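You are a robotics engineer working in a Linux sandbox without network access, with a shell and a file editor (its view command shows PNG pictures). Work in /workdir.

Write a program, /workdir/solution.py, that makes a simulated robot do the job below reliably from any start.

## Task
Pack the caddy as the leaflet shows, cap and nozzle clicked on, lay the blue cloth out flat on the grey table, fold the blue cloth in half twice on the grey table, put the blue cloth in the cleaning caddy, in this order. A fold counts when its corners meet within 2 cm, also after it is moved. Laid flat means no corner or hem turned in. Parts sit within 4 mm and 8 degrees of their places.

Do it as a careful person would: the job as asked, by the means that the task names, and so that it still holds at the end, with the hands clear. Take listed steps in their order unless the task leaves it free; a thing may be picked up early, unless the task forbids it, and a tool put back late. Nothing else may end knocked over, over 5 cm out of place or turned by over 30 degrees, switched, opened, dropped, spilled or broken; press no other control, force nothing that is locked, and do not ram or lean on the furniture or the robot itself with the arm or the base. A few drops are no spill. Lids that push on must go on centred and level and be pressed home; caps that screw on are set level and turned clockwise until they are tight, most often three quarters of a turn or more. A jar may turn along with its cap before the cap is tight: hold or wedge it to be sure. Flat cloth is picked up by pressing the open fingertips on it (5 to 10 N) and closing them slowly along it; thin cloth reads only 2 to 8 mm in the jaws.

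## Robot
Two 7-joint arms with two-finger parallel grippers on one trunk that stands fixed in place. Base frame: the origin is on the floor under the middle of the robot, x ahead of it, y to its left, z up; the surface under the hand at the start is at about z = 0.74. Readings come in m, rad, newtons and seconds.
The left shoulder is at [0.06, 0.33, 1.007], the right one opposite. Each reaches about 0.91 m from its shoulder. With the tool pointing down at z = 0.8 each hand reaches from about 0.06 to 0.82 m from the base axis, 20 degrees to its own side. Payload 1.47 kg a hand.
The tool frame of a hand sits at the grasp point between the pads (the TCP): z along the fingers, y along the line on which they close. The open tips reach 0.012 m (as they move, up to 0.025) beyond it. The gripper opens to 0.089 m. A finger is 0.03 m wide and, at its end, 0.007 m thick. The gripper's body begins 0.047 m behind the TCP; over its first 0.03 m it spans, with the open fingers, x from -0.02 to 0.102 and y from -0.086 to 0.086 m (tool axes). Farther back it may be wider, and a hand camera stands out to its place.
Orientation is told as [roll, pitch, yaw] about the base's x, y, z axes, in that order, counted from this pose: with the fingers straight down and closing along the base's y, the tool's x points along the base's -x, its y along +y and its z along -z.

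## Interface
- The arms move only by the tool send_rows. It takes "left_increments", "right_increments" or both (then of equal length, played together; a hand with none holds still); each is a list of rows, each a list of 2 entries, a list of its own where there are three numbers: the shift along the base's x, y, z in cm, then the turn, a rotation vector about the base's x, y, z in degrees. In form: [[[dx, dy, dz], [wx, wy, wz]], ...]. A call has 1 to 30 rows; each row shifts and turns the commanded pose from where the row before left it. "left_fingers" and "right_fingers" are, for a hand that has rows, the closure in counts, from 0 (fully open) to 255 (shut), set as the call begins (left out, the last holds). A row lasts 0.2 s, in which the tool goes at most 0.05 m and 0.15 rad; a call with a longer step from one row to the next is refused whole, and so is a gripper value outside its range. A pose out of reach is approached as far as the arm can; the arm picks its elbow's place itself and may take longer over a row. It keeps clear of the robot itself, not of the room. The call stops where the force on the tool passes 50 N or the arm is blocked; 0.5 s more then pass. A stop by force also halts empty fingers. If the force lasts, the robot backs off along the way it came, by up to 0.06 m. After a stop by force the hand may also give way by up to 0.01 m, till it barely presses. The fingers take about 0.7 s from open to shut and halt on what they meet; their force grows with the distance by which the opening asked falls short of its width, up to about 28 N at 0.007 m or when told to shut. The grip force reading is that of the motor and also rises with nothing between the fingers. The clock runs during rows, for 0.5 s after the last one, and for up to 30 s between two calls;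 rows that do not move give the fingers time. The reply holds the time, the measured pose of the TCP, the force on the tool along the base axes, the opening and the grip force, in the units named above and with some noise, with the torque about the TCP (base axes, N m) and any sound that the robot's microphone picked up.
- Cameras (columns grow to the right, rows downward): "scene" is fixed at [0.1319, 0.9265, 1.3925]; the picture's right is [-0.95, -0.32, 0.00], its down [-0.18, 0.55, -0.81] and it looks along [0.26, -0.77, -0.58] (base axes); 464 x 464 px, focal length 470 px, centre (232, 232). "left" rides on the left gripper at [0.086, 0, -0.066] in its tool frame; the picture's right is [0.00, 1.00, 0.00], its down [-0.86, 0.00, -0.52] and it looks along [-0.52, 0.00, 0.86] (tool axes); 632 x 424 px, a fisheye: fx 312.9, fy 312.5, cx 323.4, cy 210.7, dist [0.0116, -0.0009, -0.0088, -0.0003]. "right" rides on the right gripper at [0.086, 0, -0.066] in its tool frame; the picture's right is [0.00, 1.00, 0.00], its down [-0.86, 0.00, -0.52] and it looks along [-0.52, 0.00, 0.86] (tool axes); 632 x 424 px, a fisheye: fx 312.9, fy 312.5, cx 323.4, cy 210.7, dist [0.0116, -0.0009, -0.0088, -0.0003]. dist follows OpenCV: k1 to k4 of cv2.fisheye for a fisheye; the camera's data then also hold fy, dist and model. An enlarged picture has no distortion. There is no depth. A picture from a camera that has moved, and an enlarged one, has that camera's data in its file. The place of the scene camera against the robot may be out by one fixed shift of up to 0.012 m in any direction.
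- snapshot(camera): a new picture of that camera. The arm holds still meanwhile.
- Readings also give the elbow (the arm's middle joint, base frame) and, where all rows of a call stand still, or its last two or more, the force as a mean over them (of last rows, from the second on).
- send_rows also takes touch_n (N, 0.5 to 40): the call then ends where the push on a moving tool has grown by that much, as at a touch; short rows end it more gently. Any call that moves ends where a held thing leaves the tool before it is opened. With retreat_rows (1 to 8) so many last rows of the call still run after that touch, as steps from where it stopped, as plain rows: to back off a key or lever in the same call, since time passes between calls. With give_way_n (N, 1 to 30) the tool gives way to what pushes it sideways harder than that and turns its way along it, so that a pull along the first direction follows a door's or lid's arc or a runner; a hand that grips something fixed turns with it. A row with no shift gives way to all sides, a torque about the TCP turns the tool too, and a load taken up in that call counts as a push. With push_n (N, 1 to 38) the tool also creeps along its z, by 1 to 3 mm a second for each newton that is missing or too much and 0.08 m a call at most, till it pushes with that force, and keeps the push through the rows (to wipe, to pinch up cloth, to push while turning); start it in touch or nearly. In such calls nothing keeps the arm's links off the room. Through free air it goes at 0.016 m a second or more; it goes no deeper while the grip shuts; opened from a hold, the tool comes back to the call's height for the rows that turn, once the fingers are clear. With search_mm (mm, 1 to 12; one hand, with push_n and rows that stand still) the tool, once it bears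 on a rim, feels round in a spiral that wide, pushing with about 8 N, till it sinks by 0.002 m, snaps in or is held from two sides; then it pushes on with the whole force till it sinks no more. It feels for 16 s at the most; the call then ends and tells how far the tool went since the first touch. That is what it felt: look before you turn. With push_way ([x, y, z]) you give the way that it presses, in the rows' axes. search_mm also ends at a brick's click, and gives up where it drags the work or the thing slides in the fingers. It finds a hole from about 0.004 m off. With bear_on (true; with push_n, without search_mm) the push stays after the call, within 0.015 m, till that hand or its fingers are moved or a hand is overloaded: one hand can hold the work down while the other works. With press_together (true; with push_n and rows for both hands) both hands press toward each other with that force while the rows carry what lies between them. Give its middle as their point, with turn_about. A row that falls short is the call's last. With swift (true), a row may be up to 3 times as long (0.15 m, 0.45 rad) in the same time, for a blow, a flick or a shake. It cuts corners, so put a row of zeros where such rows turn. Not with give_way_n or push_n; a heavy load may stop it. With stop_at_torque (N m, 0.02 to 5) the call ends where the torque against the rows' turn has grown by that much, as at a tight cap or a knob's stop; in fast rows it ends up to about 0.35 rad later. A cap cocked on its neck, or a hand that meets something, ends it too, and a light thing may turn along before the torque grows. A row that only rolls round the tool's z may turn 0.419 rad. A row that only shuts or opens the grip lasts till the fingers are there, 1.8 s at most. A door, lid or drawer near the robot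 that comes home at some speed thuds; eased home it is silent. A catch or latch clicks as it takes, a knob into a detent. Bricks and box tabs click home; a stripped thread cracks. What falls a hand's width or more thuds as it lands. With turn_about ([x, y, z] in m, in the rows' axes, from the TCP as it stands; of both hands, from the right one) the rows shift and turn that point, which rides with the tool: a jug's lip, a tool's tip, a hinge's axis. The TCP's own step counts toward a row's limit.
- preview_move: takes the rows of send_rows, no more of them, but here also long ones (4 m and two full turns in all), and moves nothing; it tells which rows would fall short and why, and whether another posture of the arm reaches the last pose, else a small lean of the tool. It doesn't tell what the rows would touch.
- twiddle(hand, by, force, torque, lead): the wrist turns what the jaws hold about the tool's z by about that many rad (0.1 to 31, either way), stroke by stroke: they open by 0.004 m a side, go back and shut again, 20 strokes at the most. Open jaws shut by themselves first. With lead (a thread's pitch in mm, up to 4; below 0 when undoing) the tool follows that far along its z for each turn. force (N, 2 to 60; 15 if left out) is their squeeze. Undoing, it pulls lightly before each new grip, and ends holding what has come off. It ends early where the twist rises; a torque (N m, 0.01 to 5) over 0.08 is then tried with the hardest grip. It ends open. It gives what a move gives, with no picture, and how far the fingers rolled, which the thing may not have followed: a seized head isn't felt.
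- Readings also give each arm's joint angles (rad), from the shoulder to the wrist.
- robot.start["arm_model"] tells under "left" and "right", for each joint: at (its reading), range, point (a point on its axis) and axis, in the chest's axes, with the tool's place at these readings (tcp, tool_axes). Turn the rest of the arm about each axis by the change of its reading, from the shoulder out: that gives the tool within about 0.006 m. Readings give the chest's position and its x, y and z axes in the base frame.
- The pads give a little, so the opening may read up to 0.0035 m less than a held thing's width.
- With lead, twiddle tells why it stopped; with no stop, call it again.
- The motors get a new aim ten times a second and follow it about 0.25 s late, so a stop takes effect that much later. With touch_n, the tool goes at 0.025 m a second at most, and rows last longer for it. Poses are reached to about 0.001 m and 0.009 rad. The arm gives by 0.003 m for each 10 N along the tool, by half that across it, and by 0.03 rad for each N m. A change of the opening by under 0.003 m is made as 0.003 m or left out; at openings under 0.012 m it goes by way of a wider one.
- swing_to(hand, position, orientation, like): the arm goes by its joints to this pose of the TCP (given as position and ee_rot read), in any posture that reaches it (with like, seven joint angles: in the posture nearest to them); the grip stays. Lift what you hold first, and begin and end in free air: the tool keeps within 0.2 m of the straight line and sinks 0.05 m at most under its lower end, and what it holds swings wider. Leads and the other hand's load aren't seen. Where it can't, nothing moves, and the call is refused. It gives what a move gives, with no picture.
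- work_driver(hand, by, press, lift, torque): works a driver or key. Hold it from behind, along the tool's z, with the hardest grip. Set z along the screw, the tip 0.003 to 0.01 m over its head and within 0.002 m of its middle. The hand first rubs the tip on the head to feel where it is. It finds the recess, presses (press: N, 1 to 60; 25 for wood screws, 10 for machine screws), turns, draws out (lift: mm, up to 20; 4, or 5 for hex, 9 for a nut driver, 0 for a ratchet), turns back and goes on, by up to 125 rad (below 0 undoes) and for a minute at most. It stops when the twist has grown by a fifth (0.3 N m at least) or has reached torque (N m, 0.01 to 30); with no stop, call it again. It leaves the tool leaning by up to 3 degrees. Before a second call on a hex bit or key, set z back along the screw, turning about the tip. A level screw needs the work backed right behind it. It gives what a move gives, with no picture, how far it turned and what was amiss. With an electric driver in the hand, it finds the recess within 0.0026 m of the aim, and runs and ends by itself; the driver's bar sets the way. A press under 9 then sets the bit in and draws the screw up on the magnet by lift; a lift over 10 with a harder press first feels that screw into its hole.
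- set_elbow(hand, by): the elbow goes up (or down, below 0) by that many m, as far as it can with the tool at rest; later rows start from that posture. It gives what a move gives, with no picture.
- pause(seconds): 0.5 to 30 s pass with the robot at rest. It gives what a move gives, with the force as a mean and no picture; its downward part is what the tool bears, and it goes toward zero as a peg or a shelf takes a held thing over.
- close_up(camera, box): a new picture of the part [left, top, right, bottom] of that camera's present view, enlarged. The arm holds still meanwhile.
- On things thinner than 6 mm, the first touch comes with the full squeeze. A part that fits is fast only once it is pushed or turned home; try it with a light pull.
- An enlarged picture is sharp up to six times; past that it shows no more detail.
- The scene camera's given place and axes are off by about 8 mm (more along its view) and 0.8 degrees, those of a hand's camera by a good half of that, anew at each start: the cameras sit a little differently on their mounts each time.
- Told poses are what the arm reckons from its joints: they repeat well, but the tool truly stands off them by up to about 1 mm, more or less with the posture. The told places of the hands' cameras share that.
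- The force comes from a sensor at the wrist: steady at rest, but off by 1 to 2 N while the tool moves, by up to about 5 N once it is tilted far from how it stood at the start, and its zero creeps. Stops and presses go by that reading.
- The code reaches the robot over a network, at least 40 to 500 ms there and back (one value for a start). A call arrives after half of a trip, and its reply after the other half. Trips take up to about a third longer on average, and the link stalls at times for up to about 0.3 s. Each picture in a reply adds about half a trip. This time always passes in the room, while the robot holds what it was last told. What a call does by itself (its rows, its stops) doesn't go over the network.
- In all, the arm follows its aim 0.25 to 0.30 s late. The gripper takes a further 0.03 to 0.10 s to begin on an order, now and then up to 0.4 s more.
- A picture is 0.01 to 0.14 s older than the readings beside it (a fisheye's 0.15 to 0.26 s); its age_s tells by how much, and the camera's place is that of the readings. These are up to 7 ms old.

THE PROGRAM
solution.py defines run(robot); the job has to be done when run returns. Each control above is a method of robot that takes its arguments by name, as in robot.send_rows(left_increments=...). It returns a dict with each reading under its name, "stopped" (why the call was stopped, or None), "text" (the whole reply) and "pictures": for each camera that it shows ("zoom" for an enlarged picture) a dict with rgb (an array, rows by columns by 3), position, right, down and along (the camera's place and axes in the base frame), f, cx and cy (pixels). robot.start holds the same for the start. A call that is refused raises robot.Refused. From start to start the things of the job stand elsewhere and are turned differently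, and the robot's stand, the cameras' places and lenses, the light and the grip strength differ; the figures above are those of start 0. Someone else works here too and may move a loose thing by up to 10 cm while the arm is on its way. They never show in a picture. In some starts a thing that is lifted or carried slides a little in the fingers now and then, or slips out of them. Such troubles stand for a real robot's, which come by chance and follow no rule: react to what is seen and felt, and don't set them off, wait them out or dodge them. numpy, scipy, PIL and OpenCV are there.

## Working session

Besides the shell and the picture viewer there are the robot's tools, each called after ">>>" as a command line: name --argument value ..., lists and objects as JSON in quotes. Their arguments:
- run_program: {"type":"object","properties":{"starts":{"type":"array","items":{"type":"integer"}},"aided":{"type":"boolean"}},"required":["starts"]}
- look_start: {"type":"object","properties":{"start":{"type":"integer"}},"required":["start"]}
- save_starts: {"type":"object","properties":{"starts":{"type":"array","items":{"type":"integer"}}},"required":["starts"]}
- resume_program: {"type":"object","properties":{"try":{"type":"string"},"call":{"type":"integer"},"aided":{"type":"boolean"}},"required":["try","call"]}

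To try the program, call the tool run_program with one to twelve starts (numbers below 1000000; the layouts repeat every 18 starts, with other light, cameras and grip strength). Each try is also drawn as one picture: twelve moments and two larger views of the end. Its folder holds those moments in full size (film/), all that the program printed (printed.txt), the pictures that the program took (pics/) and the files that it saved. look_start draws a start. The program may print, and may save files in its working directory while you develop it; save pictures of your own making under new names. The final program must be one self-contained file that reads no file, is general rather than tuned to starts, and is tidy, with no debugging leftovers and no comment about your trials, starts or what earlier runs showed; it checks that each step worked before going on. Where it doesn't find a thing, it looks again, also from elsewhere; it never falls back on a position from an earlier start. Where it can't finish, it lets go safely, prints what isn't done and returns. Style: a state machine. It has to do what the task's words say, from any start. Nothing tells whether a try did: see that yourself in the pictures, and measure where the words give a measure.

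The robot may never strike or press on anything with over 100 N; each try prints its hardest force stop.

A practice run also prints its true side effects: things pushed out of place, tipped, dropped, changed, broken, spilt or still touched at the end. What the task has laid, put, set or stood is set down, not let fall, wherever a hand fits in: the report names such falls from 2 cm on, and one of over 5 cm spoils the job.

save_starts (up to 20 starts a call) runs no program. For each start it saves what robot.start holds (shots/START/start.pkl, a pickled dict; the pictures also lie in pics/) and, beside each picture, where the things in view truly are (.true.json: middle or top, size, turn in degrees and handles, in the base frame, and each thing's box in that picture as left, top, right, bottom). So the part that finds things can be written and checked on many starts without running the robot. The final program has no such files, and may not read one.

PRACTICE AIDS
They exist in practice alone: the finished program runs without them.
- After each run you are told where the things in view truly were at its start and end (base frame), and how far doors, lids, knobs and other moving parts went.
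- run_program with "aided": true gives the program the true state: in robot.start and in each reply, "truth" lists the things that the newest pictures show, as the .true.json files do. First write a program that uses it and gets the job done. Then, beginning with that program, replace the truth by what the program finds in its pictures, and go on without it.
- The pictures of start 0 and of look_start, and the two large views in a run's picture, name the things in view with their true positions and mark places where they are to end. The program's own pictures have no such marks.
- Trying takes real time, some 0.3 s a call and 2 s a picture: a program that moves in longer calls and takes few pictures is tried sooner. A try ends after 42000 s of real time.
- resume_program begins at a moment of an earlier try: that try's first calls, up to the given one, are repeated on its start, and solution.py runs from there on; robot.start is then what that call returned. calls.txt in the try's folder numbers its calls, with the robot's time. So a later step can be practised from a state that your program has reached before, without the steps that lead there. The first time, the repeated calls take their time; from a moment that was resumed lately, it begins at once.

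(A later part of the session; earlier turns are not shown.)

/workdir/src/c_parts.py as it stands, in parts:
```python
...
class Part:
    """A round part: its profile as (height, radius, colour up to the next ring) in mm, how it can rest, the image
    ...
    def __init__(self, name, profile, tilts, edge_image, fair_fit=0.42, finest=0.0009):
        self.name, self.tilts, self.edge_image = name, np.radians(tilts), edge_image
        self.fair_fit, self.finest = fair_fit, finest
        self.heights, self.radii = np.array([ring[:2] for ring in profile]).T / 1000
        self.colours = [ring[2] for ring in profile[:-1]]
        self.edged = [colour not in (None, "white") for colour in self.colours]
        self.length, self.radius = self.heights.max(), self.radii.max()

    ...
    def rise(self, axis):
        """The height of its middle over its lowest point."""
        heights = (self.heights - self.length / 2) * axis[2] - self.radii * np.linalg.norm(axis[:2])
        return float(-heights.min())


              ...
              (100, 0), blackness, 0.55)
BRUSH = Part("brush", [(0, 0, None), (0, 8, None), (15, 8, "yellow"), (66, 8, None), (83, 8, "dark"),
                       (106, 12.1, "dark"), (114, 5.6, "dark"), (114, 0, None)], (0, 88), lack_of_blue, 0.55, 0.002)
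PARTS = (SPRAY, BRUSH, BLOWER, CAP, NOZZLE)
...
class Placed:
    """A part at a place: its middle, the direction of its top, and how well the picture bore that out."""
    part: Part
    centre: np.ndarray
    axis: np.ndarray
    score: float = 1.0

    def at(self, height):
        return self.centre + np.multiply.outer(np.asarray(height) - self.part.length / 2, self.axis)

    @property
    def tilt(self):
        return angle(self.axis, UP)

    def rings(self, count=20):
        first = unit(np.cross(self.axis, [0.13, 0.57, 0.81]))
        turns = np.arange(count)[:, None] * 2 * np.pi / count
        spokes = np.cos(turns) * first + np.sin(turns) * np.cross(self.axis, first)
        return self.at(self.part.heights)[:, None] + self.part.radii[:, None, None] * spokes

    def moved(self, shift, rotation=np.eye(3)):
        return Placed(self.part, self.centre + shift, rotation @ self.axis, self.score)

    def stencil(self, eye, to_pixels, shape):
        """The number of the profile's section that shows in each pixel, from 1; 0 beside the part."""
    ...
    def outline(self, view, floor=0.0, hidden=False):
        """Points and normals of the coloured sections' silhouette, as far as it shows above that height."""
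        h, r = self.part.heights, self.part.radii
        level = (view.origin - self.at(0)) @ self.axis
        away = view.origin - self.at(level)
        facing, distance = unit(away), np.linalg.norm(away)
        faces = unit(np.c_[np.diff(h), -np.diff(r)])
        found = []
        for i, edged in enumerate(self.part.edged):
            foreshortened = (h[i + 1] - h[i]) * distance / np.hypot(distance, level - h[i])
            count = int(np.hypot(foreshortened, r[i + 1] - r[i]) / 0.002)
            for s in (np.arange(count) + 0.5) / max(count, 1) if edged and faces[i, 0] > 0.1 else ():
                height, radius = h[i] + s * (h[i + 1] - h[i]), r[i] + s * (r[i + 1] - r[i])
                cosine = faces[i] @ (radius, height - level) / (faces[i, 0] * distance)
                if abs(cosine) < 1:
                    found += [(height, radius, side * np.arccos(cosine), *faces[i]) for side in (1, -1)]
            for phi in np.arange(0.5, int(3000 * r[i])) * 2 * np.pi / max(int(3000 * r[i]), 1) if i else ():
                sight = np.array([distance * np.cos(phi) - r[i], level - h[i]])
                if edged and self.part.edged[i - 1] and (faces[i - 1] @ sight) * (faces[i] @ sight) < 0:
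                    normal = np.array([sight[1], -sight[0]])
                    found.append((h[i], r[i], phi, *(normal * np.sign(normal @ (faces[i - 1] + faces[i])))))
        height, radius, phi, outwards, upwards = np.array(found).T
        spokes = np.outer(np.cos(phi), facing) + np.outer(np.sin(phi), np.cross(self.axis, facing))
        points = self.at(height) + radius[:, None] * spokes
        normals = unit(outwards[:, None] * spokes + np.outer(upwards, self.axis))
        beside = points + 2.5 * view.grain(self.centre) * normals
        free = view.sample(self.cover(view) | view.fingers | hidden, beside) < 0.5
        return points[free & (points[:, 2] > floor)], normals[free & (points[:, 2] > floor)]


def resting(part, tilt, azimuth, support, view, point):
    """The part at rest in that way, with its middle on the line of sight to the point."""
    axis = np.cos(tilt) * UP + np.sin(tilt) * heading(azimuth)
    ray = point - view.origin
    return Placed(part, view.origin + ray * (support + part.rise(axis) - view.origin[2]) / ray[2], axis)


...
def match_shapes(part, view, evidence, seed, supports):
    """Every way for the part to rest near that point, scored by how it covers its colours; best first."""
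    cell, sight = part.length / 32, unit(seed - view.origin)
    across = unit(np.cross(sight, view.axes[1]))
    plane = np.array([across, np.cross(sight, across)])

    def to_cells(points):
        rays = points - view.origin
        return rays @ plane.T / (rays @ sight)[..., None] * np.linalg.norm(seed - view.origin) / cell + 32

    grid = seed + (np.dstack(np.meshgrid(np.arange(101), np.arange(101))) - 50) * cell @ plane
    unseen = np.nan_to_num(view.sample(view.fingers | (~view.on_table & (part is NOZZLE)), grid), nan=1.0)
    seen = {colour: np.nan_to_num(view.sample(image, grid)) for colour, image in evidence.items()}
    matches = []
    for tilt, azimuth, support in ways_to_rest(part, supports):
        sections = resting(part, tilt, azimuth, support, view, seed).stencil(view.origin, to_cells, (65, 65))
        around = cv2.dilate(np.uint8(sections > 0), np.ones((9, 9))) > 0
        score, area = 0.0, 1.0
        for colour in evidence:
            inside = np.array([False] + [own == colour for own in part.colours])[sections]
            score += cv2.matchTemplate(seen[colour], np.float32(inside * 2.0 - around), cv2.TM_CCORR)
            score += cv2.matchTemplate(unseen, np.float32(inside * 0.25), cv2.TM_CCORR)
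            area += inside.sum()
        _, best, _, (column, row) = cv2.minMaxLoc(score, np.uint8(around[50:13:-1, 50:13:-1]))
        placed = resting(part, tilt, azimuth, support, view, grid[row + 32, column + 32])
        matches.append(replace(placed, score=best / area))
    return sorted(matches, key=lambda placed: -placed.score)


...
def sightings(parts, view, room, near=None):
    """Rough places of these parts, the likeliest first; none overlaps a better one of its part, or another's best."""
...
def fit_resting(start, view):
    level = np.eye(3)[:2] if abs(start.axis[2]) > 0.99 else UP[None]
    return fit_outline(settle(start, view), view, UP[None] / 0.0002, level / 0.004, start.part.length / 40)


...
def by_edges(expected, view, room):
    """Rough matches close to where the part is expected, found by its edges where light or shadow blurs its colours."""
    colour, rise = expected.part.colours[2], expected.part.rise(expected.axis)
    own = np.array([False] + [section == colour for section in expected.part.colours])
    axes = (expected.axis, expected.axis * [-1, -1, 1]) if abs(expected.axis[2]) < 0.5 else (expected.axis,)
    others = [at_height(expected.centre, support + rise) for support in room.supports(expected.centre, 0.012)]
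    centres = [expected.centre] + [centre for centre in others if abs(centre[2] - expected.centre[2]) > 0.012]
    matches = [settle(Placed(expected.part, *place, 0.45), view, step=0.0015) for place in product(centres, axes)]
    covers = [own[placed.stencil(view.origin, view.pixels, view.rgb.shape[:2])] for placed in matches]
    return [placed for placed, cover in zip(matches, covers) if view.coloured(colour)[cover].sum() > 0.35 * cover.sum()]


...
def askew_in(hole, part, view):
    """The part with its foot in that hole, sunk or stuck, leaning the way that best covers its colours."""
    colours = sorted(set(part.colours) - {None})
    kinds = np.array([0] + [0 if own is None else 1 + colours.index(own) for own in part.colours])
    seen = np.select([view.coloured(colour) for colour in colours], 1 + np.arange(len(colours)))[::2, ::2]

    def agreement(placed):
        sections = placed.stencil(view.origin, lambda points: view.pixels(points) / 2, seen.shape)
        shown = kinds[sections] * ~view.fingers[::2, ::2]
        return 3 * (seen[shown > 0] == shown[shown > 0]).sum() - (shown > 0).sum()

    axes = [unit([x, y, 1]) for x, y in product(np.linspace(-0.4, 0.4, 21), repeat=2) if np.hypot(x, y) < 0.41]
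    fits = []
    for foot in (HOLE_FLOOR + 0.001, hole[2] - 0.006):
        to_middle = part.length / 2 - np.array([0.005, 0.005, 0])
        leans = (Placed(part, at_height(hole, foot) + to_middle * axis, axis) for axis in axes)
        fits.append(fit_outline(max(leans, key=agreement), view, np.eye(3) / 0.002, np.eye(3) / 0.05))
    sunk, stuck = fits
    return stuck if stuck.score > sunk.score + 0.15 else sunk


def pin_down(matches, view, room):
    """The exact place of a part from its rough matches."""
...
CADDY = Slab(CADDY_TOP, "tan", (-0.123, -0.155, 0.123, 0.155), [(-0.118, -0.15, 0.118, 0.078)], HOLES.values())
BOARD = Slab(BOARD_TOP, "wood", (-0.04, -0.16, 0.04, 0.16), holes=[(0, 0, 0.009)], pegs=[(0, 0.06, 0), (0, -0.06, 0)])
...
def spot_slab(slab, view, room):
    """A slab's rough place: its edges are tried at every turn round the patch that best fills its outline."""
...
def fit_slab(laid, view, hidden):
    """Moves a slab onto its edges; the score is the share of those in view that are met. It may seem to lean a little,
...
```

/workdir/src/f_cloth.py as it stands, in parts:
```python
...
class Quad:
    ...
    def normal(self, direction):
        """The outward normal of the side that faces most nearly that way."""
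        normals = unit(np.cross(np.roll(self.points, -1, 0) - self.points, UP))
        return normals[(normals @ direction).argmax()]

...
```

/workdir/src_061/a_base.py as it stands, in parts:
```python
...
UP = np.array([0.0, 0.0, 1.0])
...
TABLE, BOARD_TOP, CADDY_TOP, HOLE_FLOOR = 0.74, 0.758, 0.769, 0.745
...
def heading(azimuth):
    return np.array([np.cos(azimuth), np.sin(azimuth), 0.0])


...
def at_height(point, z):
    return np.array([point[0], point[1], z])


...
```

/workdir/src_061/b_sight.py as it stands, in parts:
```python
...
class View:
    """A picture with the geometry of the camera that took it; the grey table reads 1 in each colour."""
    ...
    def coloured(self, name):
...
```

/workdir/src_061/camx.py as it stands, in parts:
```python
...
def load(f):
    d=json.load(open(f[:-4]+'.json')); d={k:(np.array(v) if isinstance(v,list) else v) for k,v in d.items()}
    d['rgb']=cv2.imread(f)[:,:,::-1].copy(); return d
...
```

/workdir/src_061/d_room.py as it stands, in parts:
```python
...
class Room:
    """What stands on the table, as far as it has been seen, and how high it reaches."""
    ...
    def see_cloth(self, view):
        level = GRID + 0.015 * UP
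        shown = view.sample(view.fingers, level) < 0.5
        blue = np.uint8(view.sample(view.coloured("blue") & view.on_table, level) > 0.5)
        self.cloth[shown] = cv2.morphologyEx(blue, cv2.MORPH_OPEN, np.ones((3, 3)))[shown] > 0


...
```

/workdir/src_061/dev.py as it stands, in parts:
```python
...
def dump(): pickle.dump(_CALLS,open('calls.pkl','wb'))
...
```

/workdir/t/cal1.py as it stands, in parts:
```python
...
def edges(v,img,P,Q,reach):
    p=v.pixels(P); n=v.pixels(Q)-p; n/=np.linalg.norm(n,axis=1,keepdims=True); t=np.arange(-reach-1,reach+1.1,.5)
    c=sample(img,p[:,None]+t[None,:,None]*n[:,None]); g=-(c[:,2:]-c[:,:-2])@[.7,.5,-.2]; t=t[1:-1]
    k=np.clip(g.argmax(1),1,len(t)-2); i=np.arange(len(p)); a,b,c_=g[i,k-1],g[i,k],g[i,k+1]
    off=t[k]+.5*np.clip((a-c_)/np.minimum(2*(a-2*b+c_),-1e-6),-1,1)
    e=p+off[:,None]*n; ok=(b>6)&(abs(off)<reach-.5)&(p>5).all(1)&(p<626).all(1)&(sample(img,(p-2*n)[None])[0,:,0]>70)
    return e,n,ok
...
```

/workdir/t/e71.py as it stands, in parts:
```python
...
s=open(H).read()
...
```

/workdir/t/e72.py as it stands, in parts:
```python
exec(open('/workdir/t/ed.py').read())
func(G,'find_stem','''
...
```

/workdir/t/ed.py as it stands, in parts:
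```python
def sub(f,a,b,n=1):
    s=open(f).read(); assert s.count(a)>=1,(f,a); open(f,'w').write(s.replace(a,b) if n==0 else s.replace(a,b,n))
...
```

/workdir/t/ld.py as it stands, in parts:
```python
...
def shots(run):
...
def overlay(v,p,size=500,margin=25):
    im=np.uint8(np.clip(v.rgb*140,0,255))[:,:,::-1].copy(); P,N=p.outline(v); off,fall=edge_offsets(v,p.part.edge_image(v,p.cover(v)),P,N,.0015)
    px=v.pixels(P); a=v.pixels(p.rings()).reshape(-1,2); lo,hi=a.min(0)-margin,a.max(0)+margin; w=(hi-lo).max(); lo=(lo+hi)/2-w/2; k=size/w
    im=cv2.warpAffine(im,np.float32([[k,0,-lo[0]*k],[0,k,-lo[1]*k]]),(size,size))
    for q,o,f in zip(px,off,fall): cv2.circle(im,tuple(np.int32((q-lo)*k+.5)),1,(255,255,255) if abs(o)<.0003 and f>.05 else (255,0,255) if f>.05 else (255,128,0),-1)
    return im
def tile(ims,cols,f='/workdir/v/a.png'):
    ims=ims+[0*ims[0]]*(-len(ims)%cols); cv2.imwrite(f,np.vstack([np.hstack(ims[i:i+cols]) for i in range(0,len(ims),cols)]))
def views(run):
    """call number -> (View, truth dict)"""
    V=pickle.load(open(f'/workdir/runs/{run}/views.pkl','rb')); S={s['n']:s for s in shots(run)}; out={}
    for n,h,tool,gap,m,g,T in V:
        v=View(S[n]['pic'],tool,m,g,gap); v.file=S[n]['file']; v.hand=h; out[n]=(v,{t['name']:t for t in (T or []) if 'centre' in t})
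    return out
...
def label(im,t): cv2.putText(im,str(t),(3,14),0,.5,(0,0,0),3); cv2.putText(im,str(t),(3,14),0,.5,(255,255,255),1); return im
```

```bash
cd /workdir && cp src/c_parts.py /tmp/c_old.py && cat > /tmp/e3.py <<'EOF'
exec(open('/workdir/t/ed.py').read())
sub(C,'''        self.edged = [colour not in (None, "white") for colour in self.colours]
''','')
sub(C,'''BRUSH = Part("brush", [(0, 0, None), (0, 8, None), (15, 8, "yellow"), (66, 8, None), (83, 8, "dark"),
                       (106''','''BRUSH = Part("brush", [(0, 0, "yellow"), (0, 8, "yellow"), (15, 8, "yellow"), (66, 8, None), (83, 8, "dark"),
                       (106''')
sub(C,'''    def rings(self, count=20):''','''    @property
    def colours(self):
        """The colour of each section; the foot of a standing brush is hidden in its hole."""
        sunk = 2 * (self.part is BRUSH and self.axis[2] > 0.5)
        return [None] * int(sunk) + self.part.colours[sunk:]

    def rings(self, count=20):''')
sub(C,'''        found = []
        for i, edged in enumerate(self.part.edged):''','''        found, edges = [], [colour not in (None, "white") for colour in self.colours]
        for i, edged in enumerate(edges):''')
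sub(C,'edged and self.part.edged[i - 1] and','edged and edges[i - 1] and')
sub(C,'''        sections = resting(part, tilt, azimuth, support, view, seed).stencil(view.origin, to_cells, (65, 65))
''','''        tried = resting(part, tilt, azimuth, support, view, seed)
        sections = tried.stencil(view.origin, to_cells, (65, 65))
''')
sub(C,'for own in part.colours])[sections]','for own in tried.colours])[sections]')
sub(C,'''    own = np.array([False] + [section == colour for section in expected.part.colours])''','''    own = np.array([False] + [section == colour for section in expected.colours])''')
sub(C,'''    kinds = np.array([0] + [0 if own is None else 1 + colours.index(own) for own in part.colours])''','''    kinds = np.array([0] + [0 if own is None else 1 + colours.index(own) for own in Placed(part, hole, UP).colours])''')
sub(C,'''        sunk = 2 * (self.part is BRUSH and self.axis[2] > 0.5)
        return [None] * int(sunk) + self.part.colours[sunk:]''','''        sunk = self.part is BRUSH and self.axis[2] > 0.5
        return [None, None, *self.part.colours[2:]] if sunk else self.part.colours''')
EOF
python3 /tmp/e3.py; cat > t/br4.py <<'EOF'
exec(open('/workdir/t/ld.py').read())
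if len(sys.argv)>1: exec(open(sys.argv[1]).read())
SH=np.array([[.06,.33,1],[.06,-.33,1]])
def mkroom(V):
    room=Room(SH); ns=sorted(V)
    for n in ns[:4]:
        v=V[n][0]; slab=CADDY if v.hand=='right' else BOARD
        l=fit_slab(spot_slab(slab,v,room),v,v.fingers)
        if l.score>.55: room.slabs[slab]=l
        room.see_cloth(v)
    return room
for run,ns in (('045_start51',[35,37]),('048_start75',[40]),('049_start24',[54]),('055_start101',[40,42]),('061_start114',[52,54,60,62,68]),('062_start138',[46,49,50,55,64,65,67]),('062_start159',[46])):
    V=views(run); room=mkroom(V)
    for n in ns:
        v,T=V[n]; c=np.array(T['keyboard brush']['centre']); s='%s:%d T%d'%(run[-7:],n,T['keyboard brush']['tilt'])
        for m in sightings({BRUSH},v,room,c)[:2]:
            p=pin_down(m,v,room); s+='  | %s %.2f pin %s %.2f'%((1000*(m[0].centre-c)).round().astype(int),m[0].score,(1000*(p.centre-c)).round().astype(int),p.score)
        print(s)
EOF
python3 t/br4.py /tmp/c_old.py 2>&1 | cut -c1-150; echo; python3 t/br4.py 2>&1 | cut -c1-150
```

```text
start51:35 T88  | [ 2  5 -1] 0.50 pin [-2  2 -1] 0.74
start51:37 T88  | [ 1  9 -1] 0.61 pin [-1  1 -1] 0.88
start75:40 T88  | [ -3 -12  -1] 0.53 pin [ 0 -2 -1] 0.75
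start24:54 T88  | [-4  1 -1] 0.77 pin [ 1  1 -1] 0.55
tart101:40 T88  | [ 3 -3 -1] 0.48 pin [ 0  1 -1] 0.57
tart101:42 T88  | [-4  4 -1] 0.67 pin [ 0  1 -1] 0.83
tart114:52 T88  | [ 2 -3 -1] 0.50 pin [ 1  0 -1] 0.68
tart114:54 T88  | [ -1 -11  -1] 0.53 pin [ 1 -1 -1] 0.74
tart114:60 T88  | [ 4 -2 -1] 0.48 pin [ 1  1 -1] 0.63
tart114:62 T88  | [ 1 -5 -1] 0.53 pin [ 2 -1 -1] 0.74
tart114:68 T88
tart138:46 T87  | [-62  -3  69] 0.31 pin [-86 -20  -1] 0.68
tart138:49 T87  | [ 20 -57  69] 0.32 pin [-80 -38   9] 0.41
tart138:50 T87  | [104 211  -1] 0.40 pin [ 31 205  -1] 0.37  | [  44 -244   -1] 0.40 pin [  41 -238   -1] 0.56
tart138:55 T87  | [-64   0  69] 0.33 pin [-53  -5  49] 0.61
tart138:64 T87
tart138:65 T87
tart138:67 T87  | [-59  -4  69] 0.34 pin [-64   6  69] 0.60
tart159:46 T88  | [-8  0 -1] 0.47 pin [ 0  1 -1] 0.82

start51:35 T88  | [ 2  5 -1] 0.61 pin [-2  2 -1] 0.69
start51:37 T88  | [ 1  9 -1] 0.62 pin [-1  1 -1] 0.75
start75:40 T88  | [ -3 -12  -1] 0.57 pin [ 0 -2 -1] 0.78
start24:54 T88  | [-4  1 -1] 0.77 pin [ 0  1 -1] 0.55
tart101:40 T88  | [ 0  1 -1] 0.55 pin [ 0  1 -1] 0.53
tart101:42 T88  | [-4  4 -1] 0.69 pin [ 0  2 -1] 0.70
tart114:52 T88  | [ 3  0 -1] 0.51 pin [ 2  1 -1] 0.69
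tart114:54 T88  | [ -1 -11  -1] 0.48 pin [ 1 -1 -1] 0.80
tart114:60 T88  | [ 5 -1 -1] 0.49 pin [ 2  2 -1] 0.58
tart114:62 T88  | [ 1 -5 -1] 0.49 pin [ 2 -1 -1] 0.80
tart114:68 T88
tart138:46 T87  | [ 1 -1 -1] 0.39 pin [-65  -1  49] 0.58  | [-62  -3  69] 0.30 pin [-86 -20  -1] 0.75
tart138:49 T87  | [ 20 -57  69] 0.31 pin [-58 -33  29] 0.52
tart138:50 T87  | [104 211  -1] 0.38 pin [ 13 203  -1] 0.30  | [  44 -244   -1] 0.38 pin [  41 -238   -1] 0.56
tart138:55 T87  | [ 1 -1 -1] 0.41 pin [-53  -5  49] 0.63
tart138:64 T87
tart138:65 T87
tart138:67 T87  | [-2 -1 -1] 0.36 pin [-54 -16  29] 0.70  | [-59  -4  69] 0.33 pin [-53  -5  49] 0.61
tart159:46 T88  | [-8  0 -1] 0.44 pin [ 2  2 -1] 0.85
```

```bash
cd /workdir && cat > t/br5.py <<'EOF'
exec(open('/workdir/t/br4.py').read().split('for run,ns in')[0])
ims=[]
for run,n in (('045_start51',37),('055_start101',42),('061_start114',54),('062_start138',49),('062_start138',46),('062_start138',65)):
    V=views(run); room=mkroom(V); v,T=V[n]; c=np.array(T['keyboard brush']['centre'])
    p=max((fit_resting(Placed(BRUSH,at_height(c,TABLE+BRUSH.rise(ax)),ax),v) for ax in [np.cos(1.536)*UP+np.sin(1.536)*heading(a) for a in (np.radians([250,255,260]) if '138' in run else np.arange(18)*np.pi/9)]),key=lambda p:p.score-30*np.linalg.norm(p.centre-c))
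    print((1000*(p.centre-c)).round(),p.score); ims.append(label(overlay(v,p,450),n))
tile(ims,3)
EOF
python3 t/br5.py 2>&1 | tail
```

```text
[-1.  1. -1.] 0.7633168697357178
[ 0.  2. -1.] 0.7138428688049316
[ 1. -1. -1.] 0.800000011920929
[-1. -1. -1.] 0.6587711572647095
[ 6.  1. -1.] 0.3482142984867096
[ 5.  3. -1.] 0.5943602919578552
```

View /workdir/v/a.png

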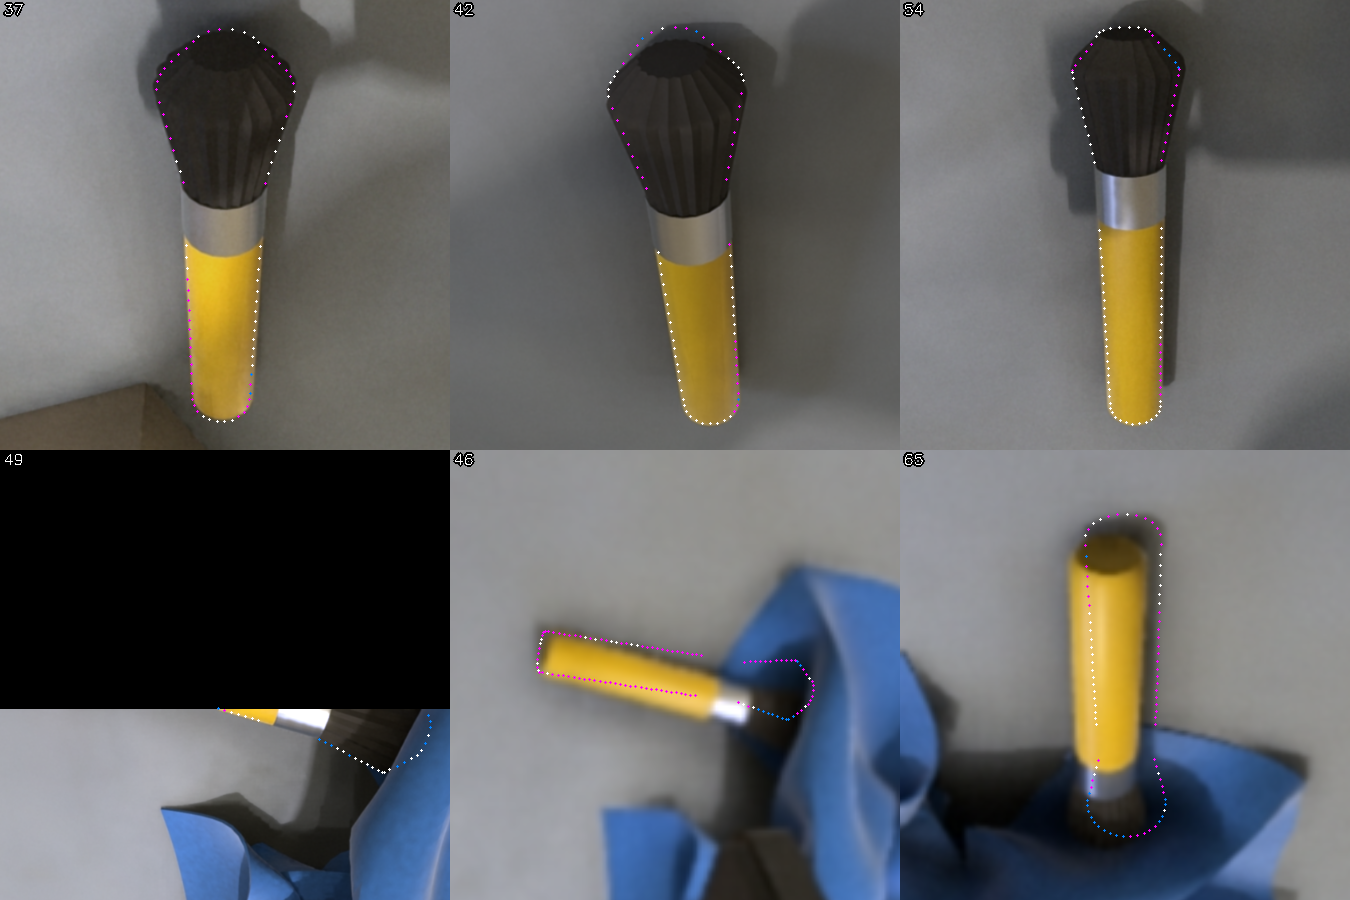

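```bash
cd /workdir && cat > t/br6.py <<'EOF'
exec(open('/workdir/t/br4.py').read().split('for run,ns in')[0])
D=[]
for d in sorted(glob.glob('runs/0[4-6]*/views.pkl')):
    run=d.split('/')[1]
    if not glob.glob(f'runs/{run}/pics/*.png') or run[:3] not in('048','049','055','059','061','062'): continue
    V0=pickle.load(open(d,'rb')); L=open(f'runs/{run}/log.txt').read()
    import re
    ns=[int(x) for x in re.findall(r'#(\d+) t=\S+ real=\d+ GRASP_PART brush',L)]
    if not ns: continue
    S={s['n']:s for s in shots(run)}
    for n,h,tool,gap,m,g,T in V0:
        if n in ns or (run=='062_start138' and n in(65,49)):
            t=[t for t in T if t.get('name')=='keyboard brush']
            if t: D.append((run,n,S[n]['pic'],tool,m,g,gap,t[0]))
pickle.dump(D,open('/tmp/brush.pkl','wb')); print(len(D))
EOF
python3 t/br6.py; cat > t/br7.py <<'EOF'
exec(open('/workdir/t/ld.py').read())
D=pickle.load(open('/tmp/brush.pkl','rb')); rng=np.random.default_rng(0)
R={}
for run,n,pic,tool,m,g,gap,t in D:
    v=View(pic,tool,m,g,gap); c=np.array(t['centre'])
    if 4<t['tilt']<80: continue
    if t['tilt']<=4: ax=UP
    else:
        y=v.coloured('yellow'); best=None
        for a in np.arange(72)*np.pi/36:
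            x=np.cos(1.536)*UP+np.sin(1.536)*heading(a); s=Placed(BRUSH,c,x).stencil(v.origin,v.pixels,v.rgb.shape[:2]); k=(((s>0)&(s<4))&y).sum()
            if best is None or k>best[0]: best=(k,x)
        ax=best[1]; c[2]=TABLE+BRUSH.rise(ax)
    ds=[np.r_[rng.normal(0,.003,2),0] for _ in range(2)]
    for w in (0,.5,1):
        BRUSH.edge_image=lambda view,inside:-view.rgb[...,2]+w*np.maximum(view.rgb[...,0]-view.rgb[...,2]-.3,0)
        for d in ds:
            p=fit_resting(Placed(BRUSH,c+d,ax),v); R.setdefault((ax[2]>.5,w),[]).append((1000*np.linalg.norm((p.centre-c)[:2]),p.score))
for k,r in R.items(): r=np.array(r); print(k,len(r),'err',np.percentile(r[:,0],[50,90,97,100]).round(1),'score',np.percentile(r[:,1],[0,3,10,50]).round(2))
EOF
python3 t/br7.py 2>&1 | tail -7
```

```text
77
(np.True_, 0) 138 err [0.8 1.9 2.3 2.4] score [0.67 0.72 0.76 0.94]
(np.True_, 0.5) 138 err [0.8 1.8 2.3 2.4] score [0.65 0.72 0.77 0.94]
(np.True_, 1) 138 err [ 0.8  1.9  2.3 12.2] score [0.31 0.62 0.71 0.89]
(np.False_, 0) 16 err [2.1 6.7 7.7 7.8] score [0.08 0.1  0.34 0.75]
(np.False_, 0.5) 16 err [2.1 6.7 7.6 7.6] score [0.08 0.1  0.35 0.78]
(np.False_, 1) 16 err [ 2.1  9.1 12.4 12.4] score [0.1  0.11 0.34 0.78]
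```

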